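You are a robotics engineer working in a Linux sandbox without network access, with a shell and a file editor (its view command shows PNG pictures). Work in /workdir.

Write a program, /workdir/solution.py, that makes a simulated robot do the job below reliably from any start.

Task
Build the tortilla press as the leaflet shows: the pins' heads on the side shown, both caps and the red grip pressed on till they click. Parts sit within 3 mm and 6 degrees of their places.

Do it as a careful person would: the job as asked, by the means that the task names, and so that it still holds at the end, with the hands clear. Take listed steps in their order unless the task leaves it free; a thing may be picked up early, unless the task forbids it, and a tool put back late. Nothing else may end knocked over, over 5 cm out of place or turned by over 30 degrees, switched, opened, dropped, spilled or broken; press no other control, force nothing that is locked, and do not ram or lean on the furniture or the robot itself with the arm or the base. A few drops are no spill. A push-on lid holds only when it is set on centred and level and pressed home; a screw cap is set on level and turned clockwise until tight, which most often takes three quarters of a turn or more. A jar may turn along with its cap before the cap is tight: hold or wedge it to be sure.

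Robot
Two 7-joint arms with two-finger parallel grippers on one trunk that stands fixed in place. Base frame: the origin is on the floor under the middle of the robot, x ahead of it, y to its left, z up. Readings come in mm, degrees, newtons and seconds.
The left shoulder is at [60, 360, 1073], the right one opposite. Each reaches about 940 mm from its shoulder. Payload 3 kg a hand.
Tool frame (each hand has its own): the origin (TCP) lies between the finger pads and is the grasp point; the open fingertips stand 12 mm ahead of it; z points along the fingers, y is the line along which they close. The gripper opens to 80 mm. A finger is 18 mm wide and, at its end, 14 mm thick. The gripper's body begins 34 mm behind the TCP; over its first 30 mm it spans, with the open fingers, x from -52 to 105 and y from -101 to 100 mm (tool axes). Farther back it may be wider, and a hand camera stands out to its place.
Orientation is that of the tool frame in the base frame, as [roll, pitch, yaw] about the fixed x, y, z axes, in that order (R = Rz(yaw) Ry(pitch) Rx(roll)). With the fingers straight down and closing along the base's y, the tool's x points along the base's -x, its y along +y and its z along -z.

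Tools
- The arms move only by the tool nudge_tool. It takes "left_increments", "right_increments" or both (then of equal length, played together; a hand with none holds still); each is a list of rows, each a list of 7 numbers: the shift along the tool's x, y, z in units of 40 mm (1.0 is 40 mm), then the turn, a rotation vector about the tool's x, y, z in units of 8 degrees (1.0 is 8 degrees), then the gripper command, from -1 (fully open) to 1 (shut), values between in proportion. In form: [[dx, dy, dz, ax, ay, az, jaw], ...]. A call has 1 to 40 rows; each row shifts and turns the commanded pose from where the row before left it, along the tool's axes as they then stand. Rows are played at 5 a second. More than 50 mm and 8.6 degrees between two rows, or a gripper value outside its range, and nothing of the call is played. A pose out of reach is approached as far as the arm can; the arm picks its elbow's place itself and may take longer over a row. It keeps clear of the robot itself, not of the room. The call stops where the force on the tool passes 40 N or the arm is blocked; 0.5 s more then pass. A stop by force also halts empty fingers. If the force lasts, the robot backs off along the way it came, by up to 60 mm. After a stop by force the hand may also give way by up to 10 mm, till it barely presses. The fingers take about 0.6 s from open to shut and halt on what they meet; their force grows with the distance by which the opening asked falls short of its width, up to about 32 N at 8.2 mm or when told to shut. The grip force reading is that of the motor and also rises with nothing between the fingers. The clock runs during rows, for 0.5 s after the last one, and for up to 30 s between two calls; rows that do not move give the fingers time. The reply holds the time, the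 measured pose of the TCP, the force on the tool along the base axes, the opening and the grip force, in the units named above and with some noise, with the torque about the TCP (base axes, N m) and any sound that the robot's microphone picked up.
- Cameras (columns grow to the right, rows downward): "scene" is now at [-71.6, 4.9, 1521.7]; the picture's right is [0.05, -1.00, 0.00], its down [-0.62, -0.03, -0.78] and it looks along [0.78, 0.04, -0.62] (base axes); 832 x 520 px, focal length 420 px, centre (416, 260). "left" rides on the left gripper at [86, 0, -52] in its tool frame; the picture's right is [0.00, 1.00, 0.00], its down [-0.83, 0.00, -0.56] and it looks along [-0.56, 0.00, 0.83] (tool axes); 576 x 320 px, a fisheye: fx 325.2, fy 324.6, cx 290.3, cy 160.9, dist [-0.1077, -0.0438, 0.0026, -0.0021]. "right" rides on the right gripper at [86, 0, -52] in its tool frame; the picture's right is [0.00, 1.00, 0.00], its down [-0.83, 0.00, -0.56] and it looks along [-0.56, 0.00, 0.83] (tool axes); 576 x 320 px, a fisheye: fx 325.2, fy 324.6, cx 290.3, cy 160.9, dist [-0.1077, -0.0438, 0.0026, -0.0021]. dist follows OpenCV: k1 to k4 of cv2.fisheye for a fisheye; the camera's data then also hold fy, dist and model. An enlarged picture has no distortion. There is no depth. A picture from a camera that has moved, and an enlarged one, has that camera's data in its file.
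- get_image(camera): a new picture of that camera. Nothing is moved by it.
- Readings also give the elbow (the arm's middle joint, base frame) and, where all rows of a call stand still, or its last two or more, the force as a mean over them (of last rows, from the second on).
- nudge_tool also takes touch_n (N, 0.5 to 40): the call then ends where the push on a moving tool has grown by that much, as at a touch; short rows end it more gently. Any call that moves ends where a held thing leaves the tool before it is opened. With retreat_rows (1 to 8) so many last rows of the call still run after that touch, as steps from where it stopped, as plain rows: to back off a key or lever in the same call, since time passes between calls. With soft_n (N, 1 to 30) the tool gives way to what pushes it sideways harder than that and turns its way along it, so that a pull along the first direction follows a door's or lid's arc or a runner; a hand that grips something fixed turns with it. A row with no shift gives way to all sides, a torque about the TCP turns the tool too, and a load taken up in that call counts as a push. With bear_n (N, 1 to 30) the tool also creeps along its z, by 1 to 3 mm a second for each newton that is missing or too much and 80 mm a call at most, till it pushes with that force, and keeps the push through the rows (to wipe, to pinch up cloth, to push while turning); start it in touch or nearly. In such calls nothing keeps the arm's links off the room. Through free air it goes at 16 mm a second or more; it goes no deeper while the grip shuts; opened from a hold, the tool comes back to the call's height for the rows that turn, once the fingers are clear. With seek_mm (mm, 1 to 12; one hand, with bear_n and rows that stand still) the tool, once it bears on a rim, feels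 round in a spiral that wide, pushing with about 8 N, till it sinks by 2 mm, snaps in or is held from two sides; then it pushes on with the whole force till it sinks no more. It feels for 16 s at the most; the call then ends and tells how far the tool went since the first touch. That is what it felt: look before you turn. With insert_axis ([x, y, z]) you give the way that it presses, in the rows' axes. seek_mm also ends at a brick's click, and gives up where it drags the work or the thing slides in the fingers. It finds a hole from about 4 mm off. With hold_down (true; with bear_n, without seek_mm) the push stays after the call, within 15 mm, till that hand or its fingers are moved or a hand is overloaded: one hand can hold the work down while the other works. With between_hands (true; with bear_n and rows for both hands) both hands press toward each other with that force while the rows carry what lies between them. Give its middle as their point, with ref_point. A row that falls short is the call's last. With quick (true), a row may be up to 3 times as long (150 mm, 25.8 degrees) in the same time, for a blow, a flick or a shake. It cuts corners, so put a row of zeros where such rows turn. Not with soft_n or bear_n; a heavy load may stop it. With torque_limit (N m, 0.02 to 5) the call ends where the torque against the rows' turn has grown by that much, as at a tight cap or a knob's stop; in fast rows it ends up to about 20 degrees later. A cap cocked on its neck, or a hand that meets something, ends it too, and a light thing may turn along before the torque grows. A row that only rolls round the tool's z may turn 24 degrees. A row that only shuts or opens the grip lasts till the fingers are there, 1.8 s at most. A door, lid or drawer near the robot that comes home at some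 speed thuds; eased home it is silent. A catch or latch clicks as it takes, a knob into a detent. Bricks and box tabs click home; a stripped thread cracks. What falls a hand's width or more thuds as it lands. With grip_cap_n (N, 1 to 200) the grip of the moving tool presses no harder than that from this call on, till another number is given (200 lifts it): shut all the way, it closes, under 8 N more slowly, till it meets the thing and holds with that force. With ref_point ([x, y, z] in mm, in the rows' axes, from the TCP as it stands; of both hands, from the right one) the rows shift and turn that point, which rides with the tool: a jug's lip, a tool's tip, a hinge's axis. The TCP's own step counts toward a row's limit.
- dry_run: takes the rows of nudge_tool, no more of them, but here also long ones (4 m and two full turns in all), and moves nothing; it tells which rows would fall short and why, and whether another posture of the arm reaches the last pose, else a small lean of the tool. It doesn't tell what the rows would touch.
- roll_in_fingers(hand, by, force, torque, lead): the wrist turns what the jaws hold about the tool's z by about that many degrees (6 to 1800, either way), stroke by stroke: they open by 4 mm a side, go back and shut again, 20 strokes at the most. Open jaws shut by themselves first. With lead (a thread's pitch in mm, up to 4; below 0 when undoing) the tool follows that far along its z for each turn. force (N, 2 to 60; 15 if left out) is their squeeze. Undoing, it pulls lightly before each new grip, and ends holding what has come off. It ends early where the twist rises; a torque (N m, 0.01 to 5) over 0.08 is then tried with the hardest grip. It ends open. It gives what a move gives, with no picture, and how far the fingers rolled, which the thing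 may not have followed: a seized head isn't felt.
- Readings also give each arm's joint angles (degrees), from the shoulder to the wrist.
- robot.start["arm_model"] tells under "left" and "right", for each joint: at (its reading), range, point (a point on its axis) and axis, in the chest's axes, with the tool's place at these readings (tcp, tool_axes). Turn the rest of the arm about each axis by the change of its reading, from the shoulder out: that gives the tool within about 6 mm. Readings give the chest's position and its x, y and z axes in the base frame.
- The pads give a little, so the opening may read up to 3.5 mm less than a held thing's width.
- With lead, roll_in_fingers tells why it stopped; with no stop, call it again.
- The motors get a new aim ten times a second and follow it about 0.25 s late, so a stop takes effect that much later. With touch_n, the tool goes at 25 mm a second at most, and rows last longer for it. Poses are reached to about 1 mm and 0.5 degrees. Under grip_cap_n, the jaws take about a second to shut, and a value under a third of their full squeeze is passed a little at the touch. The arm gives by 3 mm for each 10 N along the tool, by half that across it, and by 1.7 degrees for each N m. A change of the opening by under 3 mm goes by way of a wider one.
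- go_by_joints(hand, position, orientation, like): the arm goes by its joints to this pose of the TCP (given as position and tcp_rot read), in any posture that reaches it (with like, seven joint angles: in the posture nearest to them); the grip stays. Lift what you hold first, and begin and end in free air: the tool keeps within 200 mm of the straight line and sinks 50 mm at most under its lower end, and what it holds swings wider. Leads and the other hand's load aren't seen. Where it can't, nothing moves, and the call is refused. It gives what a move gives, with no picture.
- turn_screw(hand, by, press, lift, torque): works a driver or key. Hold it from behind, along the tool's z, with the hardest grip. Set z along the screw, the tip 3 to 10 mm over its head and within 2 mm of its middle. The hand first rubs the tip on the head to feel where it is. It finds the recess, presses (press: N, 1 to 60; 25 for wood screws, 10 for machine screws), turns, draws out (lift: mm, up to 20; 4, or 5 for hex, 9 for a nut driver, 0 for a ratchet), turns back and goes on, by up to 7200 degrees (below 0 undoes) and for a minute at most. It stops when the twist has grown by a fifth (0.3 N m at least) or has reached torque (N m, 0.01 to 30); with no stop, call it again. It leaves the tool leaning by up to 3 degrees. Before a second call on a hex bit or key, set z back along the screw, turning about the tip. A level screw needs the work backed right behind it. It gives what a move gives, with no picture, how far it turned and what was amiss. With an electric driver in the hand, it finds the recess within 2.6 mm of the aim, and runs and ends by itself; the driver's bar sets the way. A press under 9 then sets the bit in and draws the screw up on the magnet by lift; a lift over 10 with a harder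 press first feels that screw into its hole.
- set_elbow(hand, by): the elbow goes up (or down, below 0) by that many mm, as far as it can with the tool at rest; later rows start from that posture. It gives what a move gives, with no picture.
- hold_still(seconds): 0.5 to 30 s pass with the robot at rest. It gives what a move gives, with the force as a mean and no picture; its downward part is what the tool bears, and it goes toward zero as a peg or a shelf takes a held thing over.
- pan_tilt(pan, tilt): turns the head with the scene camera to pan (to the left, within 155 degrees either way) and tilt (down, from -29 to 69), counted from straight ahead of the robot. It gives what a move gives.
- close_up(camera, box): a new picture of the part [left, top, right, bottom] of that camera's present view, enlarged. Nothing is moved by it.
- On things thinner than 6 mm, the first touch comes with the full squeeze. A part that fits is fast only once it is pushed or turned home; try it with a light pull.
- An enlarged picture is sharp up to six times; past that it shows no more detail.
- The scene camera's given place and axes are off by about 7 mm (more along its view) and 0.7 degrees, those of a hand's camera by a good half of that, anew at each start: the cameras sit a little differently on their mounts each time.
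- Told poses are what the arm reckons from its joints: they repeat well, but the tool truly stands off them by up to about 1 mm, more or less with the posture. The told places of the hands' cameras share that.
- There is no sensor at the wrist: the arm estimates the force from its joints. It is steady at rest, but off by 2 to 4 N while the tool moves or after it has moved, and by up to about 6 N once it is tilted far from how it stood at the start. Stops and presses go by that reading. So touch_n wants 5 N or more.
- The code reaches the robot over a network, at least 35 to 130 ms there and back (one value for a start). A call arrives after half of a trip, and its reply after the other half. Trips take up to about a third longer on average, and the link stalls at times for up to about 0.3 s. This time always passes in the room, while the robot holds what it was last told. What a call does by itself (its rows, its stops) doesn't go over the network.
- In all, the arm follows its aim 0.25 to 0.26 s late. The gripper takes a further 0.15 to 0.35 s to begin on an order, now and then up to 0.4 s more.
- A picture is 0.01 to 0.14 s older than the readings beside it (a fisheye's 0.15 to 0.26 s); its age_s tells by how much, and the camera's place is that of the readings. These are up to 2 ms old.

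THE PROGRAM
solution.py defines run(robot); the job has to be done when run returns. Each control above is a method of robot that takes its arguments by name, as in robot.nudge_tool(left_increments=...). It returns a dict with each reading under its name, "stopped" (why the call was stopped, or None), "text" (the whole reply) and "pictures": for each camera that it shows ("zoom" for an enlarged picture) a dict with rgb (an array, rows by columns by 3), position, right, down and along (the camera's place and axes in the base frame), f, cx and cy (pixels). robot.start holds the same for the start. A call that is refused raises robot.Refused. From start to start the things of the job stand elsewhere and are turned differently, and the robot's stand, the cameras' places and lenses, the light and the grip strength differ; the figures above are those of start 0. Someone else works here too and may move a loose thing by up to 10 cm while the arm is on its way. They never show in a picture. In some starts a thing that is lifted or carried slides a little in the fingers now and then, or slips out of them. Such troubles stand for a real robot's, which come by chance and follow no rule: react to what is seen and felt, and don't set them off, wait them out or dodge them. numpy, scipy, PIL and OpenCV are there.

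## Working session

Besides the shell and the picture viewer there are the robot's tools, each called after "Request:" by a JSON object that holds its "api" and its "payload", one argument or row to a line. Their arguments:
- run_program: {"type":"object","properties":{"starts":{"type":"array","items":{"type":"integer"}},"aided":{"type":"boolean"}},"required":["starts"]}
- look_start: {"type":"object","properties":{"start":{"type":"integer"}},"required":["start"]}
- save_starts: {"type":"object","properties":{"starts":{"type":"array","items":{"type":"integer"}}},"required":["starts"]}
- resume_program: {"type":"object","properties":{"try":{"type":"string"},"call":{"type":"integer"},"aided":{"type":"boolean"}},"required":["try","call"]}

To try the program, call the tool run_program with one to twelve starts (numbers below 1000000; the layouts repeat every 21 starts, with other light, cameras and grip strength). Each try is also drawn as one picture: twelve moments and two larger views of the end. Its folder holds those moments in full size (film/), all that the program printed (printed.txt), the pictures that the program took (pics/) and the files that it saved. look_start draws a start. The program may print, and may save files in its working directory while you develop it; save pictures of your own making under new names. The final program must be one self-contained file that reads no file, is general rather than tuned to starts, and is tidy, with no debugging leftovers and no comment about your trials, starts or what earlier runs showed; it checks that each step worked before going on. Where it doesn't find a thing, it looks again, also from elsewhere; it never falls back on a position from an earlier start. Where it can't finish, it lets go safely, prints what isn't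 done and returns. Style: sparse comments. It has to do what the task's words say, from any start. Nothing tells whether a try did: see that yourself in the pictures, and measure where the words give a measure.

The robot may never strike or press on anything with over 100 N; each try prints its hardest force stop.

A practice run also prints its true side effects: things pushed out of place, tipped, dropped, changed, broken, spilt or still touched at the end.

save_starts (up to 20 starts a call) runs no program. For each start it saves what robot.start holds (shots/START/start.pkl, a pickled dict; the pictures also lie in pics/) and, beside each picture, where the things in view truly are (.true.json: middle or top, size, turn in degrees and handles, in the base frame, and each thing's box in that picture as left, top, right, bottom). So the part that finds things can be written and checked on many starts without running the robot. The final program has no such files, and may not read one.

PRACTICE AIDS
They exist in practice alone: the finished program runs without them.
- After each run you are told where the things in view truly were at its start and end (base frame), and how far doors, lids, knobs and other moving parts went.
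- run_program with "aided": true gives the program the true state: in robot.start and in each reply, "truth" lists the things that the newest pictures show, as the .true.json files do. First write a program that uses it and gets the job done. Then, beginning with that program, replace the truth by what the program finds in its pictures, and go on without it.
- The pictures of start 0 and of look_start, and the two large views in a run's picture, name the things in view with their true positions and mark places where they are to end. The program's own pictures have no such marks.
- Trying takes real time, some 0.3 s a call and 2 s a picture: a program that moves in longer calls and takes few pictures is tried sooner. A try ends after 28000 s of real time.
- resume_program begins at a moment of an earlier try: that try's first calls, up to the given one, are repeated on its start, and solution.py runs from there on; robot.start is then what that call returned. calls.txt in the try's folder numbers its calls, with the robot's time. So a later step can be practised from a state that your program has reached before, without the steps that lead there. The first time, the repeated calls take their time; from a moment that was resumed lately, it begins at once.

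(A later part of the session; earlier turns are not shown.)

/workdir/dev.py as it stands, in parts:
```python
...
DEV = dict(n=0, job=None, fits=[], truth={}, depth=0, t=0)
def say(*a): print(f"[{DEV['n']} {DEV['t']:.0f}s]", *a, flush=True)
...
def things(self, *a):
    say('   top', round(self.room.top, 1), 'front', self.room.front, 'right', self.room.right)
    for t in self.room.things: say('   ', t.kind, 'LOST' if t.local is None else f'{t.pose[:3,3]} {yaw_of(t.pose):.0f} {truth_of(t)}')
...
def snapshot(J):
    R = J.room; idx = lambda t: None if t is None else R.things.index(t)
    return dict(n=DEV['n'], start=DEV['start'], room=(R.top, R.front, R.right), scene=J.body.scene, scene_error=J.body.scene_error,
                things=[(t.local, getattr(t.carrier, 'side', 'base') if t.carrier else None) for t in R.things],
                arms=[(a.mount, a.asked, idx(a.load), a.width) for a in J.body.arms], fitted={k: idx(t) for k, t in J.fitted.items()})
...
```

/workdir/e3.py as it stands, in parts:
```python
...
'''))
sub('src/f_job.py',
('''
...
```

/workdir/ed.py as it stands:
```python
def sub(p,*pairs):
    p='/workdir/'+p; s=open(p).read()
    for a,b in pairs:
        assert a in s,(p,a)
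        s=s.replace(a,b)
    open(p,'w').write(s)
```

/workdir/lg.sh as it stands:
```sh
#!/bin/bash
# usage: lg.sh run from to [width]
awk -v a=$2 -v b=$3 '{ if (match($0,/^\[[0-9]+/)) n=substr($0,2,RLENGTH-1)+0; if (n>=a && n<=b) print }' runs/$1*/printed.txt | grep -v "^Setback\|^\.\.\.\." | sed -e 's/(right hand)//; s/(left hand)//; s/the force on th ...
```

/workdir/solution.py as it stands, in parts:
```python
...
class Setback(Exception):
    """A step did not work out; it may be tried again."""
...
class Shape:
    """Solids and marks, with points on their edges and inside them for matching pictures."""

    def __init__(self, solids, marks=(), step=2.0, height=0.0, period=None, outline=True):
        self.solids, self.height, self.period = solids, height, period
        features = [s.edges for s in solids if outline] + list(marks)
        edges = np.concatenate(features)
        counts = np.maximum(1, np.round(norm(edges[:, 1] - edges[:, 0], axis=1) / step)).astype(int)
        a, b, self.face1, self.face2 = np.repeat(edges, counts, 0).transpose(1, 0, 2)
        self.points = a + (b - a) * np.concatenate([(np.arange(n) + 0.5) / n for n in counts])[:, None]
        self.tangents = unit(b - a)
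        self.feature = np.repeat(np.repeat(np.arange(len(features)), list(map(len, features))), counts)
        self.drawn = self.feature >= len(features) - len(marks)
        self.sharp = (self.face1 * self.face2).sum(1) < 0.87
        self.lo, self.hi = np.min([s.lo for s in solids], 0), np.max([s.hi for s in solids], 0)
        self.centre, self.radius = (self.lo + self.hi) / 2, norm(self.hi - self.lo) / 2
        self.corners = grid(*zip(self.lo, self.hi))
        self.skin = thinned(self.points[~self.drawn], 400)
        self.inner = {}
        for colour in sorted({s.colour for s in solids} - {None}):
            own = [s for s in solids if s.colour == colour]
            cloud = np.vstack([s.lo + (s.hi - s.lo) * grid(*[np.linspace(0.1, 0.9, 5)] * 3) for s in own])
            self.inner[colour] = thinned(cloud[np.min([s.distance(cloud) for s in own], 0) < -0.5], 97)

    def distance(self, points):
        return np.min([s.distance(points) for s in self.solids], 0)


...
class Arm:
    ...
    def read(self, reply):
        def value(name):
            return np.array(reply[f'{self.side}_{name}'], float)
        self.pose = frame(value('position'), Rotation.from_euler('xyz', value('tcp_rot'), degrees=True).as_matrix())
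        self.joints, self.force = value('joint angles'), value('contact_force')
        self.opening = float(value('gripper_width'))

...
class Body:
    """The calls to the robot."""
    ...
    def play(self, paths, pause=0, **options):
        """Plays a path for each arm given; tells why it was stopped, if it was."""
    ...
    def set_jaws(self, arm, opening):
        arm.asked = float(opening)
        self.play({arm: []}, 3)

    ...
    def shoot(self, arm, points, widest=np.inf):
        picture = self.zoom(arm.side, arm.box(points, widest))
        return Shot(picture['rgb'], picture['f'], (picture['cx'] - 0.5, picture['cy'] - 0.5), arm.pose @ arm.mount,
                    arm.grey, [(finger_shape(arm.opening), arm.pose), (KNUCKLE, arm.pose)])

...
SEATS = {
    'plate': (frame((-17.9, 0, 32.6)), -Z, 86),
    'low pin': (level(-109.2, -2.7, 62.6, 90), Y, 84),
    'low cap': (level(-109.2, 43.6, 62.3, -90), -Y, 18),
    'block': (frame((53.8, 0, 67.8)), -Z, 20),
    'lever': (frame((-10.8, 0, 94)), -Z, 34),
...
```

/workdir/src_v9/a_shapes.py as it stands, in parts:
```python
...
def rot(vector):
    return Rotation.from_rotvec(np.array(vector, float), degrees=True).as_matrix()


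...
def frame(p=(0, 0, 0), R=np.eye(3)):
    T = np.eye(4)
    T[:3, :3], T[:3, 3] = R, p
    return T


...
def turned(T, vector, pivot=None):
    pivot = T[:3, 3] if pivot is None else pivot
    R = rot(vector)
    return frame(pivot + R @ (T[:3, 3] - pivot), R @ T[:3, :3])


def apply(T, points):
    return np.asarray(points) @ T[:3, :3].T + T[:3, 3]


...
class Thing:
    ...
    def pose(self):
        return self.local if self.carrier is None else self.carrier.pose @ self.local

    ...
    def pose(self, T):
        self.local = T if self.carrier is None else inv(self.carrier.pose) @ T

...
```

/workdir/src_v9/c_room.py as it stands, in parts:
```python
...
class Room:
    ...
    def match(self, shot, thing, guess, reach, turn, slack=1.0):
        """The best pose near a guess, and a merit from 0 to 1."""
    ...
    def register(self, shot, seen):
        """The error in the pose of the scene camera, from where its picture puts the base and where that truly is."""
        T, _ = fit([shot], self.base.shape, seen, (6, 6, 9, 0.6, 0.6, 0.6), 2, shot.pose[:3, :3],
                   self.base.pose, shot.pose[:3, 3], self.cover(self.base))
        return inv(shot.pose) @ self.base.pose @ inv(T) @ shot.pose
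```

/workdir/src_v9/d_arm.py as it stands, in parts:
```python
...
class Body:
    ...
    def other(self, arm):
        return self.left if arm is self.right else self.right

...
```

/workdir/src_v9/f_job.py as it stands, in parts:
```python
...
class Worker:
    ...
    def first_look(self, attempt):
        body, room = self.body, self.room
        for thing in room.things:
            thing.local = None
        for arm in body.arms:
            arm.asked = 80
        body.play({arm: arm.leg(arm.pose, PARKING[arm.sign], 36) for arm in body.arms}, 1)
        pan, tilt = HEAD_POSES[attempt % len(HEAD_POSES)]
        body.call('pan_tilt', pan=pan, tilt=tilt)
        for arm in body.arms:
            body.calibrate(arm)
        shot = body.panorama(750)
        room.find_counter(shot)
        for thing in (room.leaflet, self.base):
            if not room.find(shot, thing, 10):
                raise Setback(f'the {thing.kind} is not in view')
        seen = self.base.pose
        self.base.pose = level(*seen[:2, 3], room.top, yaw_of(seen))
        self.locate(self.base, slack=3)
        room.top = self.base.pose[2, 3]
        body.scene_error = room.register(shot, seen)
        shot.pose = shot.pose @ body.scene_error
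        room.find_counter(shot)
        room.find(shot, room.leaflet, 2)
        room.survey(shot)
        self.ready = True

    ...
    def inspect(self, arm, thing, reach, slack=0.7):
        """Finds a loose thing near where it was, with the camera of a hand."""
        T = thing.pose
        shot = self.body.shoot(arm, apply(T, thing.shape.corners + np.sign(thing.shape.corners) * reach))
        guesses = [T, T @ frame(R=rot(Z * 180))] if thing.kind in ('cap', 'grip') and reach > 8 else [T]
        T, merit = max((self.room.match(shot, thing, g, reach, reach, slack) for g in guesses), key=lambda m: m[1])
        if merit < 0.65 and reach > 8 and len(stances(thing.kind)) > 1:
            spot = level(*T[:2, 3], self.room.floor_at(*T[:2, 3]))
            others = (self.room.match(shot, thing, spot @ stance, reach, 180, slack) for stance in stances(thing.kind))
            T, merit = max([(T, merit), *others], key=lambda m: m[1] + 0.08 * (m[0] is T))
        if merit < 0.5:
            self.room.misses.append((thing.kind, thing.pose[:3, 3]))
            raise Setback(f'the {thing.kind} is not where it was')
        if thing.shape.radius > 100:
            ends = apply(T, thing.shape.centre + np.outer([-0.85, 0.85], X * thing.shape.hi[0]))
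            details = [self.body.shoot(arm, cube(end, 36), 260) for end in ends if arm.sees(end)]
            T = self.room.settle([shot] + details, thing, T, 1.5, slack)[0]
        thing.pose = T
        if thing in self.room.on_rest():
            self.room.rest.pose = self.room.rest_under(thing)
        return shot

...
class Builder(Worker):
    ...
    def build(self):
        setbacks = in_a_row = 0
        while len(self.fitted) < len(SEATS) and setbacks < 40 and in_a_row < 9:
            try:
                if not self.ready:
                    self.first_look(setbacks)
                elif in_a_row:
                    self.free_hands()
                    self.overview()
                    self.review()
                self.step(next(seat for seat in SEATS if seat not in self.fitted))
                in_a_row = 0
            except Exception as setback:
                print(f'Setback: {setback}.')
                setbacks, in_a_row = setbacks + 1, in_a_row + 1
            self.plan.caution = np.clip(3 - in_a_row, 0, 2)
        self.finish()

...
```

```bash
cd /workdir; python3 - <<'E'
from ed import sub
sub('src/f_job.py',
("""        guesses = [T, T @ frame(R=rot(Z * 180))] if thing.kind in ('cap', 'grip') and reach > 8 else [T]
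        T, merit = max((self.room.match(shot, thing, g, reach, reach, slack) for g in guesses), key=lambda m: m[1])
""","""        found = [self.room.match(shot, thing, T, reach, reach, slack)]
        if reach > 8 and not (thing is self.base and self.ready):
            # From afar, one end can pass for the other.
            reverse = turned(T, (T[:3, 2] if thing.kind == 'cap' else Z) * 180, apply(T, thing.shape.centre))
            found.append(self.room.match(shot, thing, reverse, max(reach, thing.shape.radius / 4), reach, slack))
        T, merit = max(found, key=lambda m: m[1])
"""),
("""        body.scene_error = room.register(shot, seen)
""","""        body.scene_error = room.register(shot, frame(seen[:3, 3], self.base.pose[:3, :3]))
"""))
E
grep -n "room.register" src/*.py; for r in runs/03[0-9]_* runs/040_*; do grep -h "left the tool" $r/printed.txt | grep nudge | while read l; do n=$(echo "$l" | sed 's/^\[\([0-9]*\).*/\1/'); s=$(awk -v n=$n '{ if (match($0,/^\[[0-9]+/)) k=substr($0,2,RLENGTH-1)+0; if (k<=n && /STEP/) s=$0 } END{print s}' $r/printed.txt | sed 's/.*STEP //; s/ cpu.*//'); echo "$(basename $r) $s: $(echo $l | cut -c1-90)"; done; done | cut -c1-150
```

```text
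src/f_job.py:57:        body.scene_error = room.register(shot, frame(seen[:3, 3], self.base.pose[:3, :3]))
032_start45 high pin: [400 707s] nudge 7 r [ 554. -248.2 952.2] F[ 0.3 -0.5 1.2] w0.0 stopped in row 7 (right ha
032_start45 grip: [504 920s] nudge 40 r [ 677.8 -21.7 1074.5] F[ 0.1 0.9 -0.5] w0.0 stopped in row 20 (right
032_start45 grip: [531 961s] nudge 40 r [ 711.1 -82.4 1038.6] F[ 1.6 -0.2 0.5] w0.0 stopped in row 9 (right 
032_start45 grip: [558 1002s] nudge 40 r [ 737. -115.4 1073.6] F[-0.2 0.7 -1.5] w0.0 stopped in row 11 (righ
032_start55 high pin: [209 422s] nudge 30 r [ 704.7 -366.4 975.5] F[ 0.3 1.7 -0.2] w0.0 stopped in row 11 (right
032_start55 high pin: [247 498s] nudge 7 r [ 691.9 -329.8 951.4] F[ 1. -1.3 -2.2] w0.0 stopped in row 7 (right h
032_start55 high pin: [269 534s] nudge 7 r [ 692.2 -330.7 951.8] F[ 1.6 1.6 -2.7] w0.0 stopped in row 7 (right h
032_start55 high cap: [332 659s] nudge 34 l [ 687.9 -54.3 1074.5] F[0.4 0.9 0.1] w0.0 stopped in row 17 (left ha
032_start55 high cap: [375 742s] nudge 34 l [ 651. -122.3 1031.5] F[0.6 0.7 0.1] w0.0 stopped in row 8 (left han
032_start61 high cap: [283 557s] nudge 7 l [593.9 -71.5 951.5] F[ 1.1 -1.3 -2.3] w0.0 stopped in row 7 (left han
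032_start61 grip: [345 675s] nudge 40 r [ 703.6 -219.3 1032.1] F[-2.2 -0.5 0.8] w0.0 stopped in row 8 (right
032_start64 low cap: [97 191s] nudge 7 r [ 695.1 -500.3 952.8] F[-0.5 0.5 1.9] w0.0 stopped in row 7 (right han
032_start64 block: [169 340s] nudge 40 l [ 604.9 42.5 1040. ] F[-0.7 0.2 0.6] w0.0 stopped in row 30 (left ha
032_start67 low cap: [108 205s] nudge 30 r [ 646.9 -140.8 975.8] F[-0.9 -0.7 -2.5] w0.0 stopped in row 14 (righ
032_start67 block: [181 349s] nudge 40 l [ 635.6 530. 1041.8] F[-0.6 1.8 -1.2] w0.0 stopped in row 10 (left h
032_start67 grip: [521 905s] nudge 40 r [ 699.1 -138.4 1063.6] F[ 0.7 -0.7 -0.2] w0.0 stopped in row 10 (rig
032_start69 low pin: [177 346s] nudge 40 l [631.1 77. 998.9] F[-1. -0.3 0.2] w53.0 stopped in row 39 (left hand
032_start69 high cap: [380 760s] nudge 25 r [ 627.5 -291.9 973.7] F[ 0.4 1.7 -0.8] w0.0 stopped in row 8 (right 
032_start69 high cap: [431 872s] nudge 40 l [ 591.4 -153.7 1066. ] F[-1.8 -1.6 0.2] w0.0 stopped in row 11 (left
034_start61 high cap: [277 527s] nudge 7 r [ 619.3 -279.9 952.2] F[-3.3 -0.9 0.1] w0.0 stopped in row 7 (right h
034_start61 high cap: [301 572s] nudge 29 r [ 593.8 -103.3 948.6] F[-2.5 -0.8 -0.8] w0.0 stopped in row 29 (righ
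034_start67 high cap: [372 657s] nudge 40 l [ 719.4 253.2 1088.4] F[-0.9 -0.7 0.7] w0.0 stopped in row 40 (left 
034_start70 plate: [25 42s] nudge 34 l [ 599.8 252. 1039.4] F[-0.5 -1.4 -0.5] w0.0 stopped in row 10 (left ha
034_start71 block: [166 339s] nudge 40 l [ 648.4 476.3 1040.3] F[ 1.1 -0.3 0. ] w0.0 stopped in row 15 (left 
034_start73 low cap: [122 250s] nudge 40 l [ 597.3 -7.8 1040.2] F[-2. 0.7 2.6] w0.0 stopped in row 19 (left han
034_start77 high cap: [234 447s] nudge 16 r [ 637.6 -222.2 975.4] F[-0.4 0. -0.4] w0.0 stopped in row 10 (right 
039_start81 lever: [275 494s] nudge 24 r [ 722.5 -167.1 1019.6] F[-0.7 -1.5 0.5] w0.0 stopped in row 7 (right
039_start84 low cap: [153 285s] nudge 30 r [ 597.7 -354.7 976.6] F[-2. 0.6 1.8] w0.0 stopped in row 9 (right ha
039_start86 block: [151 308s] nudge 40 l [ 606.3 216.4 1040.9] F[-0.7 0.1 0.9] w0.0 stopped in row 27 (left h
039_start86 lever: [209 404s] nudge 24 r [ 661.1 48.3 1075.2] F[-0.3 -1.5 -0.7] w0.0 stopped in row 20 (right
040_start93 grip: [332 670s] nudge 40 r [ 643.4 -29.1 1076.2] F[1.8 1.6 1.6] w0.0 stopped in row 21 (right h
040_start94 low pin: [96 167s] nudge 7 r [ 751.5 -354.9 956.8] F[ 2.1 0.9 -0.6] w0.0 stopped in row 7 (right ha
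040_start94 low cap: [155 293s] nudge 40 l [ 569.3 -77.9 1034.8] F[-1.5 1.6 -0.3] w0.0 stopped in row 9 (left h
040_start94 block: [234 449s] nudge 40 l [ 602.2 441.9 1040. ] F[-0.8 -0.2 0.6] w0.0 stopped in row 18 (left 
040_start94 high cap: [335 629s] nudge 15 r [ 605.5 -105.3 975.6] F[-0.3 1.4 1. ] w0.0 stopped in row 9 (right h
040_start98 block: [153 316s] nudge 40 l [ 598.7 382.3 1041.3] F[-0.4 0.2 1.4] w0.0 stopped in row 18 (left h
040_start98 block: [179 350s] nudge 40 l [ 598.4 415.8 1041.1] F[-0.8 -1. 0.7] w0.0 stopped in row 12 (left h
040_start99 block: [460 697s] nudge 34 l [ 632. 199.6 1017.4] F[ 0.7 -0.8 -0.4] w0.0 stopped in row 9 (left h
040_start99 high cap: [745 1112s] nudge 40 l [ 597.6 -98.2 1075.6] F[ 1. -2.1 0.1] w0.0 stopped in row 13 (left 
```

```bash
cd /workdir; sed -n 120,200p dev.py; cat build.py; ./lg.sh 039_start86 196 250 150 | grep -v "^\[[0-9]* [0-9]*s\] *\(fit\|match\)" | head -70
```

```text
    out = []
    try:
        T = {}
        for t in DEV.get('seen', {}).values(): T.setdefault(t['name'].split()[-1], []).append(np.array(t['centre'], float))
        B = level(*T['base'][0][:2], 915, yaw_of(J.base.pose))
        for seat, thing in J.fitted.items():
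            c = apply(SEATS[seat][0], thing.shape.centre)
            e = min((apply(inv(B), p) - c for p in T[thing.kind]), key=norm)
            out.append(f"{seat[0]}{seat.split()[-1][0]} {norm(e[:2]):.1f}")
    except Exception as e: out.append(repr(e))
    return ' '.join(out)
def run(robot):
    cfg = open('/workdir/dev.cfg').read().split('\n') if os.path.exists('/workdir/dev.cfg') else ['', '']
    DEV['until'] = cfg[1]
    if cfg[0] and 'arm_model' not in robot.start or cfg[0] and robot.start.get('t', 1) > 0:
        
        def when(p):
            n = p[:-4].split('_')[-1]
            return abs(float(next(l.split()[1] for l in open(os.path.dirname(p) + '/calls.txt') if l.split()[0] == n)) - robot.start['t'])
        S = pickle.load(open(min(cfg[0].split(), key=when), 'rb')); robot.start = S['start']; DEV['n'] = S['n']
        J = Builder(robot); restore(J, S); J.ready = True; J.body.call('hold_still', seconds=0.5)
    else: J = Builder(robot)
    DEV['start'] = robot.start; DEV['job'] = J
    if os.path.exists('/workdir/hook.py'): globals()['J'] = J; exec(open('/workdir/hook.py').read(), globals())
    try: J.build()
    except KeyboardInterrupt: say('until')
    except Exception: print(traceback.format_exc()[-500:])
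    pickle.dump(DEV['fits'], open('fits.pkl', 'wb')); pickle.dump((robot.start['arm_model'], DEV.get('moves')), open('moves.pkl', 'wb')); print(('.' * 199 + '\n') * 12); say('END', len(J.fitted), [f'{n} {s[:44]}' for n, s in DEV.get('sb', []) if 'left the tool' not in s], true_errors(J), f'cpu {time.process_time():.0f}')
import glob,sys
s=''.join(open(f).read() for f in sorted(glob.glob('/workdir/src/[a-h]_*.py')))
for extra in sys.argv[1:]: s+='\n\n'+open(extra).read()
open('/workdir/solution.py','w').write(s)
compile(s,'solution.py','exec')
[197 383s] -> [727.3 -71.4 926.6] 0.0 err [ 0.3 -0.4 0.6] yaw 0 tilt 90
[198 386s] inspect right lever 5
[201 386s] -> [727.8 -71.1 926.4] 0.0 err [ 0.8 -0.1 0.4] yaw 0 tilt 90
[204 393s] nudge 11 t8 r [722.7 -70.6 936.5] F[-2.1 -2. 2. ] w47.9 
[208 400s] holds lever w 31.8 [-5.1 -0. 11.2] joints [23.4 37.2 0.2 81. -0.2 61.7 23.3]
[208 400s] slide_in right lever 1.5 -2.5
[209 404s] nudge 24 r [ 661.1 48.3 1075.2] F[-0.3 -1.5 -0.7] w0.0 stopped in row 20 : the held thing left the tool; the comm heard: thud
[209 404s] SETBACK the right hand did not get to its place (stopped in row 20 : the held thing left the tool; the commanded pose is now the measured o
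[209 404s] free_hands
[209 404s] SETBACK the lever has slipped out of the hand
[210 408s] overview
[214 408s] top 915.0 front 504.0 right -406.0
[214 408s] leaflet [787.9 412.5 915.9] 1 
[214 408s] base [646. 109.3 915.7] 0 err [-0.1 0.4 1.9] yaw 0 tilt 0
[214 408s] plate [628.3 109. 948.2] 1 err [-0.8 -0. 0.2] yaw 1 tilt 0
[214 408s] block [699.7 109.8 983.5] 179 err [-0.3 1.8 0.5] yaw 0 tilt 0
[214 408s] lever [700. -17.9 926. ] 0 err [-1. 1.1 -0. ] yaw 24 tilt 90
[214 408s] grip [ 709. -130.8 929. ] 16 err [-1. 1.2 -0. ] yaw -0 tilt 90
[214 408s] rest [ 865.6 -158.6 915. ] 83 
[214 408s] cap [536.5 152.5 977.8] -90 err [-0.5 0.5 0.8] yaw 0 tilt 90
[214 408s] cap [ 683.2 -240. 924.5] -106 err [-0.8 2. 0.5] yaw -1 tilt 90
[214 408s] pin [ 889.8 -158.4 929.6] 82 err [-3.2 3.3 -0.4] yaw -34 tilt 90
[214 408s] pin [536.5 106.2 978.2] 91 err [-0.5 -0.2 1.2] yaw 1 tilt 90
[214 408s] review
[214 408s] locate base
[215 414s] inspect left base 25 0.7
[218 414s] -> [645.8 110. 915.1] 0.5 err [-0.1 0.9 1.3] yaw 0 tilt 0
[218 414s] measure plate plate
[218 414s] error plate True [0.2 0.5 0. ] 0.1528093937855012 err [-0.7 1.2 -0.2] yaw 0 tilt 0 | base err [-0.1 0.9 1.3] yaw 0 tilt 0
[218 414s] measure pin low pin
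[218 414s] error low pin True [-0.1 0.5 -0. ] 1.3138758441420288 err [-0.1 0.4 1.2] yaw 1 tilt 90 | base err [-0.1 0.9 1.3] yaw 0 tilt 0
[218 414s] measure cap low cap
[218 414s] error low cap True [-1.2 0.5 -0.2] 1.6527249819671097 err [-1.6 1. 0.9] yaw 1 tilt 90 | base err [-0.1 0.9 1.3] yaw 0 tilt 0
[218 414s] measure block block
[218 414s] error block True [-0.1 -0. 0. ] 0.5315046544700984 err [-0.2 2.2 -0.3] yaw 1 tilt 0 | base err [-0.1 0.9 1.3] yaw 0 tilt 0
[218 414s] STEP lever cpu 30
[218 414s] locate lever
[220 427s] inspect right lever 25 0.7
[223 427s] -> [700.8 -18.8 926.5] 0.3 err [-0.2 0.2 0.5] yaw 24 tilt 90
[223 427s] draw_out
[225 440s] inspect left lever 14
[228 440s] -> [701. -19. 926.6] 0.4 err [-0. 0. 0.6] yaw 24 tilt 90
[231 450s] nudge 19 t5 l [700.8 -19.4 949. ] F[-0.9 0.6 0.9] w0.0 stopped in row 19 : TOUCHc
[232 452s] nudge 7 {'bear_n': 6} l [702. -37.7 948.8] F[-0.6 3.9 7.4] w0.0 
[233 454s] locate lever
[234 456s] inspect left lever 25 0.7
[237 456s] -> [702.6 -35.2 926.5] 2.1 err [0.6 1.8 0.5] yaw 0 tilt 90
[237 456s] pick right lever
[239 465s] inspect right lever 14
[241 465s] -> [702.2 -36.5 926.4] 2.1 err [0.2 0.5 0.4] yaw 0 tilt 90
[242 468s] inspect right lever 5
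[244 468s] -> [702.3 -36.3 926.5] 2.1 err [0.3 0.7 0.5] yaw 0 tilt 90
[247 475s] nudge 11 t8 r [697.6 -36.2 936.8] F[-2.8 -1. 1.7] w47.9 
[250 480s] holds lever w 31.5 [-4.6 0. 10.4] joints [25.8 35.8 1.5 83.4 -1.2 60.9 25.4]
[250 480s] slide_in right lever 1.5 -2.5
```

```bash
cd /workdir; cat > hook_drop.py <<'E'
rng = np.random.default_rng(int(abs(robot.start['pictures']['scene']['rgb'][::7, ::7].astype(int).sum())) if 'robot' in globals() else int(DEV['start']['pictures']['scene']['rgb'][::7, ::7].astype(int).sum()))
ODDS = eval(open('/workdir/odds.cfg').read())
DROPS = {s: int(rng.random() < ODDS.get(s, 0) % 1) + int(ODDS.get(s, 0)) for s in SEATS}
say('DROPS', DROPS)
_f2 = Body.follow
def follow2(self, arm, path):
    seat = next((s for s in SEATS if s not in J.fitted), None)
    t = arm.load
    if t is not None and DROPS.get(seat) and seat.endswith(t.kind) and len(path) > 9 and traceback.extract_stack()[-3].name in ('line_up', 'fit_cap'):
        c = [apply(inv(J.base.pose) @ T @ t.local, t.shape.centre) for T in path]
        over = [i for i, p in enumerate(c) if abs(p[0]) < 135 and abs(p[1]) < (140 if t.kind == 'plate' else 85) and i > 0]
        if over:
            i = over[rng.integers(len(over))]; DROPS[seat] -= 1
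            self.play({arm: path[:i + 1]}, 0)
            say('DROP', seat, c[i])
            self.set_jaws(arm, min(80, arm.opening + 8)); self.set_jaws(arm, 0); DEV['dropped'] = t
            raise Setback('dropped ' + seat)
    return _f2(self, arm, path)
Body.follow = follow2
_loc = Worker.locate
def loc2(self, thing, *a, **k):
    shot = _loc(self, thing, *a, **k)
    t = DEV.pop('dropped', None) if thing is self.base else None
    if t is not None:
        arm = self.left if self.base.pose[1, 3] > 0 else self.right
        wide = self.body.shoot(arm, apply(self.base.pose, self.base.shape.corners * 1.6))
        L = [x for x in DEV['truth'] if x['name'].split()[-1] == t.kind]
        say('LANDED', t.kind, [(apply(inv(self.base.pose), np.array(x['centre'], float)).round(), x['yaw'], x['tilt']) for x in L], 'found', None if t.local is None else apply(inv(self.base.pose) @ t.pose, t.shape.centre))
        pickle.dump(dict(snap=snapshot(self), thing=self.room.things.index(t), truth=DEV['truth'], opening=arm.opening, hand=arm.pose,
                         shot=(wide.rgb, wide.f, wide.centre, wide.pose, wide.grey)), open(f"drop_{t.kind}_{DEV['n']}.pkl", 'wb'))
    return shot
Worker.locate = loc2
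E
cp hook_drop.py hook.py; echo "{'plate':0.35,'low pin':0.4,'low cap':0.4,'block':0.7,'lever':0.9,'high pin':0.7,'high cap':0.7,'grip':0.9}" > odds.cfg; sed -i 's/in_a_row < 9:/in_a_row < 9:/' src/f_job.py; python3 build.py dev.py; sed -i 's/in_a_row < 9:/in_a_row < 6:/' solution.py; printf '\n\n' > dev.cfg
```

```text
(no output)
```

Request:
{"api": "run_program", "payload": {
  "starts": [107,1,2,3,4,5,6,7,8,9],
  "aided": true
}}

```text
start 107: the program ran to its end; ended at 751 s after 323 calls; force stops 0; side effects: none; picture: runs/042_start107/film.png
truly, at the start (base frame, mm): press base middle [725.0, 70.0, 970.0], turned 173.0 degrees; top plate middle [674.0, 335.0, 940.0], turned -94.0 degrees; pressure block middle [544.0, 448.0, 930.0], turned -178.0 degrees; press lever middle [727.0, -71.0, 926.0], turned 180.0 degrees; pivot pin middle [838.0, -155.0, 930.0], turned 83.0 degrees; pivot pin middle [893.0, -162.0, 930.0], turned 83.0 degrees; lever grip middle [710.0, -132.0, 929.0], turned -164.0 degrees; pin cap middle [684.0, -242.0, 924.0], turned -15.0 degrees; pin cap middle [535.0, -163.0, 924.0], turned -6.0 degrees; tortilla press leaflet middle [879.0, 410.0, 1048.0], turned -90.0 degrees; pin rest middle [864.0, -172.0, 923.0], turned -97.0 degrees
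truly, at the end (base frame, mm): press base middle [645.0, 111.0, 970.0], turned 2.0 degrees; top plate middle [628.0, 111.0, 973.0], turned 2.0 degrees; pressure block middle [699.0, 113.0, 983.0], turned -178.0 degrees; press lever middle [643.0, 112.0, 1011.0], turned 177.0 degrees; pivot pin middle [536.0, 104.0, 977.0], turned 1.0 degrees; pivot pin middle [894.0, -163.0, 930.0], turned 156.0 degrees; lever grip middle [710.0, -132.0, 929.0], turned -164.0 degrees; pin cap middle [684.0, -242.0, 924.0], turned -15.0 degrees; pin cap middle [535.0, 151.0, 977.0], turned 1.0 degrees
truly, parts that move: wrap drawer slides from 0 (shut) to 357 (open) mm: 0 at the start, 0 to 0 on the way, 0 at the end; baking tool drawer slides from 0 (shut) to 357 (open) mm: 0 at the start, 0 to 0 on the way, 0 at the end
................................................................................................................................................................................................
.......................................................................................................................................................................................................
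.......................................................................................................................................................................................................
.......................................................................................................................................................................................................
.......................................................................................................................................................................................................
.......................................................................................................................................................................................................
.......................................................................................................................................................................................................
.......................................................................................................................................................................................................
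.......................................................................................................................................................................................................
.......................................................................................................................................................................................................
.......................................................................................................................................................................................................

[323 752s] END 3 ['150 dropped block', '215 dropped lever', '215 the lever has slipped out of the hand', '242 the lever is out of reach', '265 the lever is out of reach', '290 the lever is out of reach', '299 the block has left its place', '320 the block is not where it was'] pp 1.0 lp 0.6 lc 0.5 cpu 211

start 1: the program ran to its end; ended at 522 s after 262 calls; force stops 0; side effects: none; picture: runs/042_start1/film.png
truly, at the start (base frame, mm): press base middle [746.0, -76.0, 970.0], turned 4.0 degrees; top plate middle [650.0, 199.0, 940.0], turned 79.0 degrees; pressure block middle [659.0, 390.0, 930.0], turned -19.0 degrees; press lever middle [735.0, -205.0, 926.0], turned -179.0 degrees; pivot pin middle [820.0, -381.0, 930.0], turned 93.0 degrees; pivot pin middle [876.0, -379.0, 930.0], turned 93.0 degrees; lever grip middle [593.0, -301.0, 929.0], turned 179.0 degrees; pin cap middle [725.0, -276.0, 924.0], turned 31.0 degrees; pin cap middle [655.0, -422.0, 924.0], turned 27.0 degrees
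truly, at the end (base frame, mm): press base middle [645.0, -29.0, 970.0], turned -3.0 degrees; top plate middle [627.0, -28.0, 973.0], turned -3.0 degrees; pressure block middle [699.0, -32.0, 983.0], turned -4.0 degrees; press lever middle [629.0, -26.0, 1009.0], turned 0.0 degrees; pivot pin middle [536.0, -26.0, 977.0], turned -3.0 degrees; pivot pin middle [876.0, -379.0, 930.0], turned -151.0 degrees; lever grip middle [593.0, -301.0, 929.0], turned 179.0 degrees; pin cap middle [538.0, 20.0, 977.0], turned -3.0 degrees; pin cap middle [655.0, -422.0, 924.0], turned 27.0 degrees
truly, parts that move: wrap drawer slides from 0 (shut) to 357 (open) mm: 0 at the start, 0 to 0 on the way, 0 at the end; baking tool drawer slides from 0 (shut) to 357 (open) mm: 0 at the start, 0 to 0 on the way, 0 at the end
..................................................................................................................................................................................................
.......................................................................................................................................................................................................
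.......................................................................................................................................................................................................
.......................................................................................................................................................................................................
.......................................................................................................................................................................................................
.......................................................................................................................................................................................................
.......................................................................................................................................................................................................
.......................................................................................................................................................................................................
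.......................................................................................................................................................................................................
.......................................................................................................................................................................................................
.......................................................................................................................................................................................................

[262 522s] END 4 ['190 dropped lever', '190 the lever has slipped out of the hand', '203 the lever is not where it was', '217 the lever is not where it was', '231 the lever is not where it was', '245 the lever is not where it was', '259 the lever is not where it was'] pp 0.1 lp 0.2 lc 0.8 bb 0.3 cpu 67

start 2: the program ran to its end; ended at 341 s after 130 calls; force stops 0; side effects: none; picture: runs/042_start2/film.png
truly, at the start (base frame, mm): press base middle [725.0, 70.0, 970.0], turned 173.0 degrees; top plate middle [674.0, 335.0, 940.0], turned -94.0 degrees; pressure block middle [544.0, 447.0, 930.0], turned -178.0 degrees; press lever middle [727.0, -71.0, 926.0], turned 180.0 degrees; pivot pin middle [838.0, -155.0, 930.0], turned 83.0 degrees; pivot pin middle [893.0, -162.0, 930.0], turned 83.0 degrees; lever grip middle [710.0, -132.0, 929.0], turned -164.0 degrees; pin cap middle [684.0, -242.0, 924.0], turned -15.0 degrees; pin cap middle [535.0, -163.0, 924.0], turned -6.0 degrees; pin rest middle [864.0, -172.0, 923.0], turned -97.0 degrees; tortilla press leaflet middle [879.0, 410.0, 1048.0], turned -90.0 degrees
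truly, at the end (base frame, mm): press base middle [725.0, 70.0, 970.0], turned 173.0 degrees; top plate middle [592.0, 230.0, 959.0], turned -166.0 degrees; pressure block middle [544.0, 447.0, 930.0], turned -178.0 degrees; press lever middle [727.0, -71.0, 926.0], turned 180.0 degrees; pivot pin middle [838.0, -155.0, 930.0], turned 83.0 degrees; pivot pin middle [893.0, -162.0, 930.0], turned 83.0 degrees; lever grip middle [710.0, -132.0, 929.0], turned -164.0 degrees; pin cap middle [684.0, -242.0, 924.0], turned -15.0 degrees; pin cap middle [535.0, -163.0, 924.0], turned -6.0 degrees
truly, parts that move: wrap drawer slides from 0 (shut) to 357 (open) mm: 0 at the start, 0 to 0 on the way, 0 at the end; baking tool drawer slides from 0 (shut) to 357 (open) mm: 0 at the start, 0 to 0 on the way, 0 at the end
.........................
.......................................................................................................................................................................................................
.......................................................................................................................................................................................................
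.......................................................................................................................................................................................................
.......................................................................................................................................................................................................
.......................................................................................................................................................................................................
.......................................................................................................................................................................................................
.......................................................................................................................................................................................................
.......................................................................................................................................................................................................
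.......................................................................................................................................................................................................
.......................................................................................................................................................................................................
.......................................................................................................................................................................................................

[130 341s] END 0 ['27 dropped plate', '27 the plate has slipped out of the hand', '47 the plate is not where it was', '68 the plate is not where it was', '88 the plate is not where it was', '108 the plate is not where it was', '128 the plate is not where it was']  cpu 136

start 3: the program ran to its end; ended at 822 s after 348 calls; force stops 0; side effects: none; picture: runs/042_start3/film.png
truly, at the start (base frame, mm): press base middle [797.0, 83.0, 970.0], turned 2.0 degrees; top plate middle [619.0, 351.0, 940.0], turned 76.0 degrees; pressure block middle [634.0, 540.0, 930.0], turned 178.0 degrees; press lever middle [726.0, -62.0, 926.0], turned 171.0 degrees; pivot pin middle [833.0, -253.0, 930.0], turned 114.0 degrees; pivot pin middle [884.0, -231.0, 930.0], turned 114.0 degrees; lever grip middle [751.0, -163.0, 929.0], turned 175.0 degrees; pin cap middle [609.0, -130.0, 924.0], turned 4.0 degrees; pin cap middle [623.0, -309.0, 924.0], turned -26.0 degrees; tortilla press leaflet middle [846.0, 453.0, 1048.0], turned -90.0 degrees
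truly, at the end (base frame, mm): press base middle [647.0, 127.0, 970.0], turned 0.0 degrees; top plate middle [629.0, 128.0, 973.0], turned -1.0 degrees; pressure block middle [701.0, 126.0, 983.0], turned -1.0 degrees; press lever middle [634.0, 125.0, 1009.0], turned -8.0 degrees; pivot pin middle [538.0, 125.0, 977.0], turned -1.0 degrees; pivot pin middle [884.0, -231.0, 930.0], turned -129.0 degrees; lever grip middle [751.0, -163.0, 929.0], turned 175.0 degrees; pin cap middle [539.0, 171.0, 977.0], turned 179.0 degrees; pin cap middle [623.0, -309.0, 924.0], turned -26.0 degrees
truly, parts that move: wrap drawer slides from 0 (shut) to 357 (open) mm: 0 at the start, 0 to 0 on the way, 0 at the end; baking tool drawer slides from 0 (shut) to 357 (open) mm: 0 at the start, 0 to 0 on the way, 0 at the end
...............................................................................................................................
.......................................................................................................................................................................................................
.......................................................................................................................................................................................................
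.......................................................................................................................................................................................................
.......................................................................................................................................................................................................
.......................................................................................................................................................................................................
.......................................................................................................................................................................................................
.......................................................................................................................................................................................................
.......................................................................................................................................................................................................
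.......................................................................................................................................................................................................
.......................................................................................................................................................................................................

[348 822s] END 4 ['136 dropped low cap', '136 the cap has slipped out of the hand', '232 dropped lever', '232 the lever has slipped out of the hand', '252 the lever is not where it was', '275 the lever is not where it was', '293 the lever is not where it was', '317 the lever is not where it was', '343 the lever is not where it was'] pp 0.9 lp 0.3 lc 1.0 bb 0.6 cpu 193

start 4: the program ran to its end; ended at 645 s after 367 calls; force stops 0; side effects: none; picture: runs/042_start4/film.png
truly, at the start (base frame, mm): press base middle [829.0, 72.0, 970.0], turned -3.0 degrees; top plate middle [694.0, 302.0, 940.0], turned -82.0 degrees; pressure block middle [630.0, 529.0, 930.0], turned -74.0 degrees; press lever middle [770.0, -76.0, 926.0], turned 177.0 degrees; pivot pin middle [760.0, -205.0, 930.0], turned 101.0 degrees; pivot pin middle [815.0, -194.0, 930.0], turned 101.0 degrees; lever grip middle [649.0, -138.0, 929.0], turned -174.0 degrees; pin cap middle [628.0, -231.0, 924.0], turned 0.0 degrees; pin cap middle [626.0, -295.0, 924.0], turned -34.0 degrees; pin rest middle [790.0, -213.0, 923.0], turned -79.0 degrees
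truly, at the end (base frame, mm): press base middle [694.0, 113.0, 970.0], turned -1.0 degrees; top plate middle [677.0, 113.0, 973.0], turned -1.0 degrees; pressure block middle [749.0, 112.0, 983.0], turned -2.0 degrees; press lever middle [684.0, 113.0, 1009.0], turned 2.0 degrees; pivot pin middle [799.0, 105.0, 1008.0], turned -1.0 degrees; pivot pin middle [586.0, 112.0, 977.0], turned -1.0 degrees; lever grip middle [649.0, -138.0, 929.0], turned -174.0 degrees; pin cap middle [587.0, 158.0, 977.0], turned -1.0 degrees; pin cap middle [764.0, 115.0, 1029.0], turned 179.0 degrees
truly, parts that move: wrap drawer slides from 0 (shut) to 357 (open) mm: 0 at the start, 0 to 0 on the way, 0 at the end; baking tool drawer slides from 0 (shut) to 357 (open) mm: 0 at the start, 0 to 0 on the way, 0 at the end
...........................................
.......................................................................................................................................................................................................
.......................................................................................................................................................................................................
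.......................................................................................................................................................................................................
.......................................................................................................................................................................................................
.......................................................................................................................................................................................................
.......................................................................................................................................................................................................
.......................................................................................................................................................................................................
.......................................................................................................................................................................................................
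.......................................................................................................................................................................................................
.......................................................................................................................................................................................................

[367 645s] END 6 ['58 the pin is not where it was', '168 dropped block', '168 the block has slipped out of the hand', '227 dropped lever', '227 the lever has slipped out of the hand', '320 dropped high cap', '320 the cap has slipped out of the hand', '330 the cap is out of reach', '339 the cap is out of reach', '348 the cap is out of reach', '357 the cap is out of reach', '366 the cap is out of reach'] pp 1.0 lp 1.2 lc 1.5 bb 1.2 ll 0.8 hp 3.0 cpu 59

start 5: the program ran to its end; ended at 264 s after 102 calls; force stops 0; side effects: none; picture: runs/042_start5/film.png
truly, at the start (base frame, mm): press base middle [752.0, 78.0, 970.0], turned 1.0 degrees; top plate middle [645.0, 376.0, 940.0], turned -92.0 degrees; pressure block middle [645.0, 601.0, 930.0], turned -135.0 degrees; press lever middle [754.0, -52.0, 926.0], turned 179.0 degrees; pivot pin middle [811.0, -146.0, 930.0], turned 50.0 degrees; pivot pin middle [854.0, -182.0, 930.0], turned 50.0 degrees; lever grip middle [584.0, -158.0, 929.0], turned 171.0 degrees; pin cap middle [540.0, -86.0, 924.0], turned -16.0 degrees; pin cap middle [609.0, -309.0, 924.0], turned -29.0 degrees; tortilla press leaflet middle [861.0, 392.0, 1048.0], turned -89.0 degrees; pin rest middle [824.0, -174.0, 923.0], turned -130.0 degrees
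truly, at the end (base frame, mm): press base middle [752.0, 78.0, 970.0], turned 1.0 degrees; top plate middle [646.0, 77.0, 1019.0], turned 2.0 degrees; pressure block middle [645.0, 601.0, 930.0], turned -135.0 degrees; press lever middle [754.0, -52.0, 926.0], turned 179.0 degrees; pivot pin middle [811.0, -146.0, 930.0], turned 50.0 degrees; pivot pin middle [854.0, -182.0, 930.0], turned 50.0 degrees; lever grip middle [584.0, -158.0, 929.0], turned 171.0 degrees; pin cap middle [540.0, -86.0, 924.0], turned -16.0 degrees; pin cap middle [609.0, -309.0, 924.0], turned -29.0 degrees
truly, parts that move: wrap drawer slides from 0 (shut) to 357 (open) mm: 0 at the start, 0 to 0 on the way, 0 at the end; baking tool drawer slides from 0 (shut) to 357 (open) mm: 0 at the start, 0 to 0 on the way, 0 at the end
...........................................
.......................................................................................................................................................................................................
.......................................................................................................................................................................................................
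.......................................................................................................................................................................................................
.......................................................................................................................................................................................................
.......................................................................................................................................................................................................
.......................................................................................................................................................................................................
.......................................................................................................................................................................................................
.......................................................................................................................................................................................................
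.......................................................................................................................................................................................................
.......................................................................................................................................................................................................
.......................................................................................................................................................................................................

[102 264s] END 0 ['28 dropped plate', '28 the plate has slipped out of the hand', '36 the base is not where it was', '60 no plate is to be seen', '85 no plate is to be seen', '94 the base is not where it was', '101 the base is not where it was']  cpu 118

start 6: the program ran to its end; ended at 995 s after 520 calls; force stops 0; side effects: press grip on the floor; picture: runs/042_start6/film.png
truly, at the start (base frame, mm): press base middle [750.0, -76.0, 970.0], turned 172.0 degrees; top plate middle [652.0, 139.0, 940.0], turned -176.0 degrees; pressure block middle [588.0, 373.0, 930.0], turned -147.0 degrees; press lever middle [709.0, -210.0, 926.0], turned -180.0 degrees; pivot pin middle [778.0, -322.0, 930.0], turned 123.0 degrees; pivot pin middle [825.0, -292.0, 930.0], turned 123.0 degrees; lever grip middle [626.0, -275.0, 929.0], turned -171.0 degrees; pin cap middle [637.0, -330.0, 924.0], turned 17.0 degrees; pin cap middle [639.0, -389.0, 924.0], turned -29.0 degrees; tortilla press leaflet middle [879.0, 260.0, 1048.0], turned -90.0 degrees; pin rest middle [809.0, -318.0, 923.0], turned -57.0 degrees
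truly, at the end (base frame, mm): press base middle [638.0, 5.0, 970.0], turned 3.0 degrees; top plate middle [620.0, 4.0, 973.0], turned 3.0 degrees; pressure block middle [691.0, 8.0, 983.0], turned 3.0 degrees; press lever middle [627.0, 5.0, 1009.0], turned 4.0 degrees; pivot pin middle [743.0, 8.0, 1008.0], turned 4.0 degrees; pivot pin middle [530.0, -5.0, 977.0], turned 3.0 degrees; lever grip middle [490.0, -40.0, 14.0], turned 123.0 degrees; pin cap middle [740.0, 54.0, 1008.0], turned 4.0 degrees; pin cap middle [527.0, 42.0, 977.0], turned 3.0 degrees
truly, parts that move: wrap drawer slides from 0 (shut) to 357 (open) mm: 0 at the start, 0 to 0 on the way, 0 at the end; baking tool drawer slides from 0 (shut) to 357 (open) mm: 0 at the start, 0 to 0 on the way, 0 at the end
..............................................................................................................................
.......................................................................................................................................................................................................
.......................................................................................................................................................................................................
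.......................................................................................................................................................................................................
.......................................................................................................................................................................................................
.......................................................................................................................................................................................................
.......................................................................................................................................................................................................
.......................................................................................................................................................................................................
.......................................................................................................................................................................................................
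.......................................................................................................................................................................................................
.......................................................................................................................................................................................................

[520 995s] END 7 ['175 dropped block', '300 dropped high cap', '300 the cap has slipped out of the hand', '367 dropped grip', '367 the grip has slipped out of the hand', '397 no grip is to be seen', '426 no grip is to be seen', '457 no grip is to be seen', '488 no grip is to be seen', '519 no grip is to be seen'] pp 0.1 lp 1.0 lc 0.6 bb 0.7 ll 0.7 hp 0.2 hc 0.8 cpu 125

start 7: the program ran to its end; ended at 457 s after 148 calls; force stops 0; side effects: none; picture: runs/042_start7/film.png
truly, at the start (base frame, mm): press base middle [796.0, 15.0, 970.0], turned -1.0 degrees; top plate middle [657.0, 247.0, 940.0], turned 104.0 degrees; pressure block middle [595.0, 437.0, 930.0], turned -129.0 degrees; press lever middle [791.0, -124.0, 926.0], turned -174.0 degrees; pivot pin middle [783.0, -258.0, 930.0], turned 78.0 degrees; pivot pin middle [838.0, -269.0, 930.0], turned 78.0 degrees; lever grip middle [582.0, -146.0, 929.0], turned 180.0 degrees; pin cap middle [657.0, -294.0, 924.0], turned 26.0 degrees; pin cap middle [561.0, -354.0, 924.0], turned 10.0 degrees; tortilla press leaflet middle [879.0, 360.0, 1048.0], turned -90.0 degrees
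truly, at the end (base frame, mm): press base middle [796.0, 15.0, 970.0], turned -1.0 degrees; top plate middle [577.0, 29.0, 971.0], turned 0.0 degrees; pressure block middle [595.0, 437.0, 930.0], turned -129.0 degrees; press lever middle [791.0, -124.0, 926.0], turned -174.0 degrees; pivot pin middle [783.0, -258.0, 930.0], turned 78.0 degrees; pivot pin middle [838.0, -269.0, 930.0], turned 78.0 degrees; lever grip middle [582.0, -146.0, 929.0], turned 180.0 degrees; pin cap middle [657.0, -294.0, 924.0], turned 26.0 degrees; pin cap middle [561.0, -354.0, 924.0], turned 10.0 degrees
truly, parts that move: wrap drawer slides from 0 (shut) to 357 (open) mm: 0 at the start, 0 to 0 on the way, 0 at the end; baking tool drawer slides from 0 (shut) to 357 (open) mm: 0 at the start, 0 to 0 on the way, 0 at the end
...........................................................
.......................................................................................................................................................................................................
.......................................................................................................................................................................................................
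.......................................................................................................................................................................................................
.......................................................................................................................................................................................................
.......................................................................................................................................................................................................
.......................................................................................................................................................................................................
.......................................................................................................................................................................................................
.......................................................................................................................................................................................................
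.......................................................................................................................................................................................................
.......................................................................................................................................................................................................
.......................................................................................................................................................................................................

[148 456s] END 0 ['28 dropped plate', '28 the plate has slipped out of the hand', '54 no plate is to be seen', '77 no plate is to be seen', '101 no plate is to be seen', '124 no plate is to be seen', '147 no plate is to be seen']  cpu 238

start 8: the program ran to its end; ended at 423 s after 150 calls; force stops 0; side effects: none; picture: runs/042_start8/film.png
truly, at the start (base frame, mm): press base middle [766.0, 23.0, 970.0], turned 171.0 degrees; top plate middle [696.0, 296.0, 940.0], turned -99.0 degrees; pressure block middle [624.0, 499.0, 930.0], turned -60.0 degrees; press lever middle [759.0, -110.0, 926.0], turned -180.0 degrees; pivot pin middle [751.0, -293.0, 930.0], turned 58.0 degrees; pivot pin middle [798.0, -322.0, 930.0], turned 58.0 degrees; lever grip middle [784.0, -199.0, 929.0], turned 171.0 degrees; pin cap middle [608.0, -186.0, 924.0], turned 5.0 degrees; pin cap middle [675.0, -217.0, 924.0], turned -21.0 degrees; pin rest middle [767.0, -319.0, 923.0], turned -122.0 degrees
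truly, at the end (base frame, mm): press base middle [766.0, 23.0, 970.0], turned 171.0 degrees; top plate middle [753.0, 7.0, 1007.0], turned 169.0 degrees; pressure block middle [624.0, 499.0, 930.0], turned -60.0 degrees; press lever middle [759.0, -110.0, 926.0], turned -180.0 degrees; pivot pin middle [751.0, -293.0, 930.0], turned 58.0 degrees; pivot pin middle [798.0, -322.0, 930.0], turned 58.0 degrees; lever grip middle [784.0, -199.0, 929.0], turned 171.0 degrees; pin cap middle [608.0, -186.0, 924.0], turned 5.0 degrees; pin cap middle [675.0, -217.0, 924.0], turned -21.0 degrees
truly, parts that move: wrap drawer slides from 0 (shut) to 357 (open) mm: 0 at the start, 0 to 0 on the way, 0 at the end; baking tool drawer slides from 0 (shut) to 357 (open) mm: 0 at the start, 0 to 0 on the way, 0 at the end
...........................................................
.......................................................................................................................................................................................................
.......................................................................................................................................................................................................
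.......................................................................................................................................................................................................
.......................................................................................................................................................................................................
.......................................................................................................................................................................................................
.......................................................................................................................................................................................................
.......................................................................................................................................................................................................
.......................................................................................................................................................................................................
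.......................................................................................................................................................................................................
.......................................................................................................................................................................................................
.......................................................................................................................................................................................................

[150 423s] END 0 ['27 dropped plate', '27 the plate has slipped out of the hand', '53 no plate is to be seen', '76 no plate is to be seen', '101 no plate is to be seen', '124 no plate is to be seen', '147 no plate is to be seen']  cpu 218

start 9: the program ran to its end; ended at 415 s after 147 calls; force stops 0; side effects: none; picture: runs/042_start9/film.png
truly, at the start (base frame, mm): press base middle [781.0, 39.0, 970.0], turned -175.0 degrees; top plate middle [641.0, 262.0, 940.0], turned 178.0 degrees; pressure block middle [600.0, 415.0, 930.0], turned 62.0 degrees; press lever middle [736.0, -105.0, 926.0], turned 175.0 degrees; pivot pin middle [733.0, -290.0, 930.0], turned 69.0 degrees; pivot pin middle [785.0, -310.0, 930.0], turned 69.0 degrees; lever grip middle [725.0, -195.0, 929.0], turned 156.0 degrees; pin cap middle [619.0, -220.0, 924.0], turned -1.0 degrees; pin cap middle [570.0, -316.0, 924.0], turned -30.0 degrees; pin rest middle [754.0, -312.0, 923.0], turned -111.0 degrees
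truly, at the end (base frame, mm): press base middle [781.0, 39.0, 970.0], turned -175.0 degrees; top plate middle [766.0, 44.0, 1008.0], turned -175.0 degrees; pressure block middle [600.0, 415.0, 930.0], turned 62.0 degrees; press lever middle [736.0, -105.0, 926.0], turned 175.0 degrees; pivot pin middle [733.0, -290.0, 930.0], turned 69.0 degrees; pivot pin middle [785.0, -310.0, 930.0], turned 69.0 degrees; lever grip middle [725.0, -195.0, 929.0], turned 156.0 degrees; pin cap middle [619.0, -220.0, 924.0], turned -1.0 degrees; pin cap middle [570.0, -316.0, 924.0], turned -30.0 degrees
truly, parts that move: wrap drawer slides from 0 (shut) to 357 (open) mm: 0 at the start, 0 to 0 on the way, 0 at the end; baking tool drawer slides from 0 (shut) to 357 (open) mm: 0 at the start, 0 to 0 on the way, 0 at the end
...........................................................
.......................................................................................................................................................................................................
.......................................................................................................................................................................................................
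.......................................................................................................................................................................................................
.......................................................................................................................................................................................................
.......................................................................................................................................................................................................
.......................................................................................................................................................................................................
.......................................................................................................................................................................................................
.......................................................................................................................................................................................................
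.......................................................................................................................................................................................................
.......................................................................................................................................................................................................
.......................................................................................................................................................................................................

[147 415s] END 0 ['28 dropped plate', '28 the plate has slipped out of the hand', '53 no plate is to be seen', '76 no plate is to be seen', '100 no plate is to be seen', '123 no plate is to be seen', '146 no plate is to be seen']  cpu 213
```

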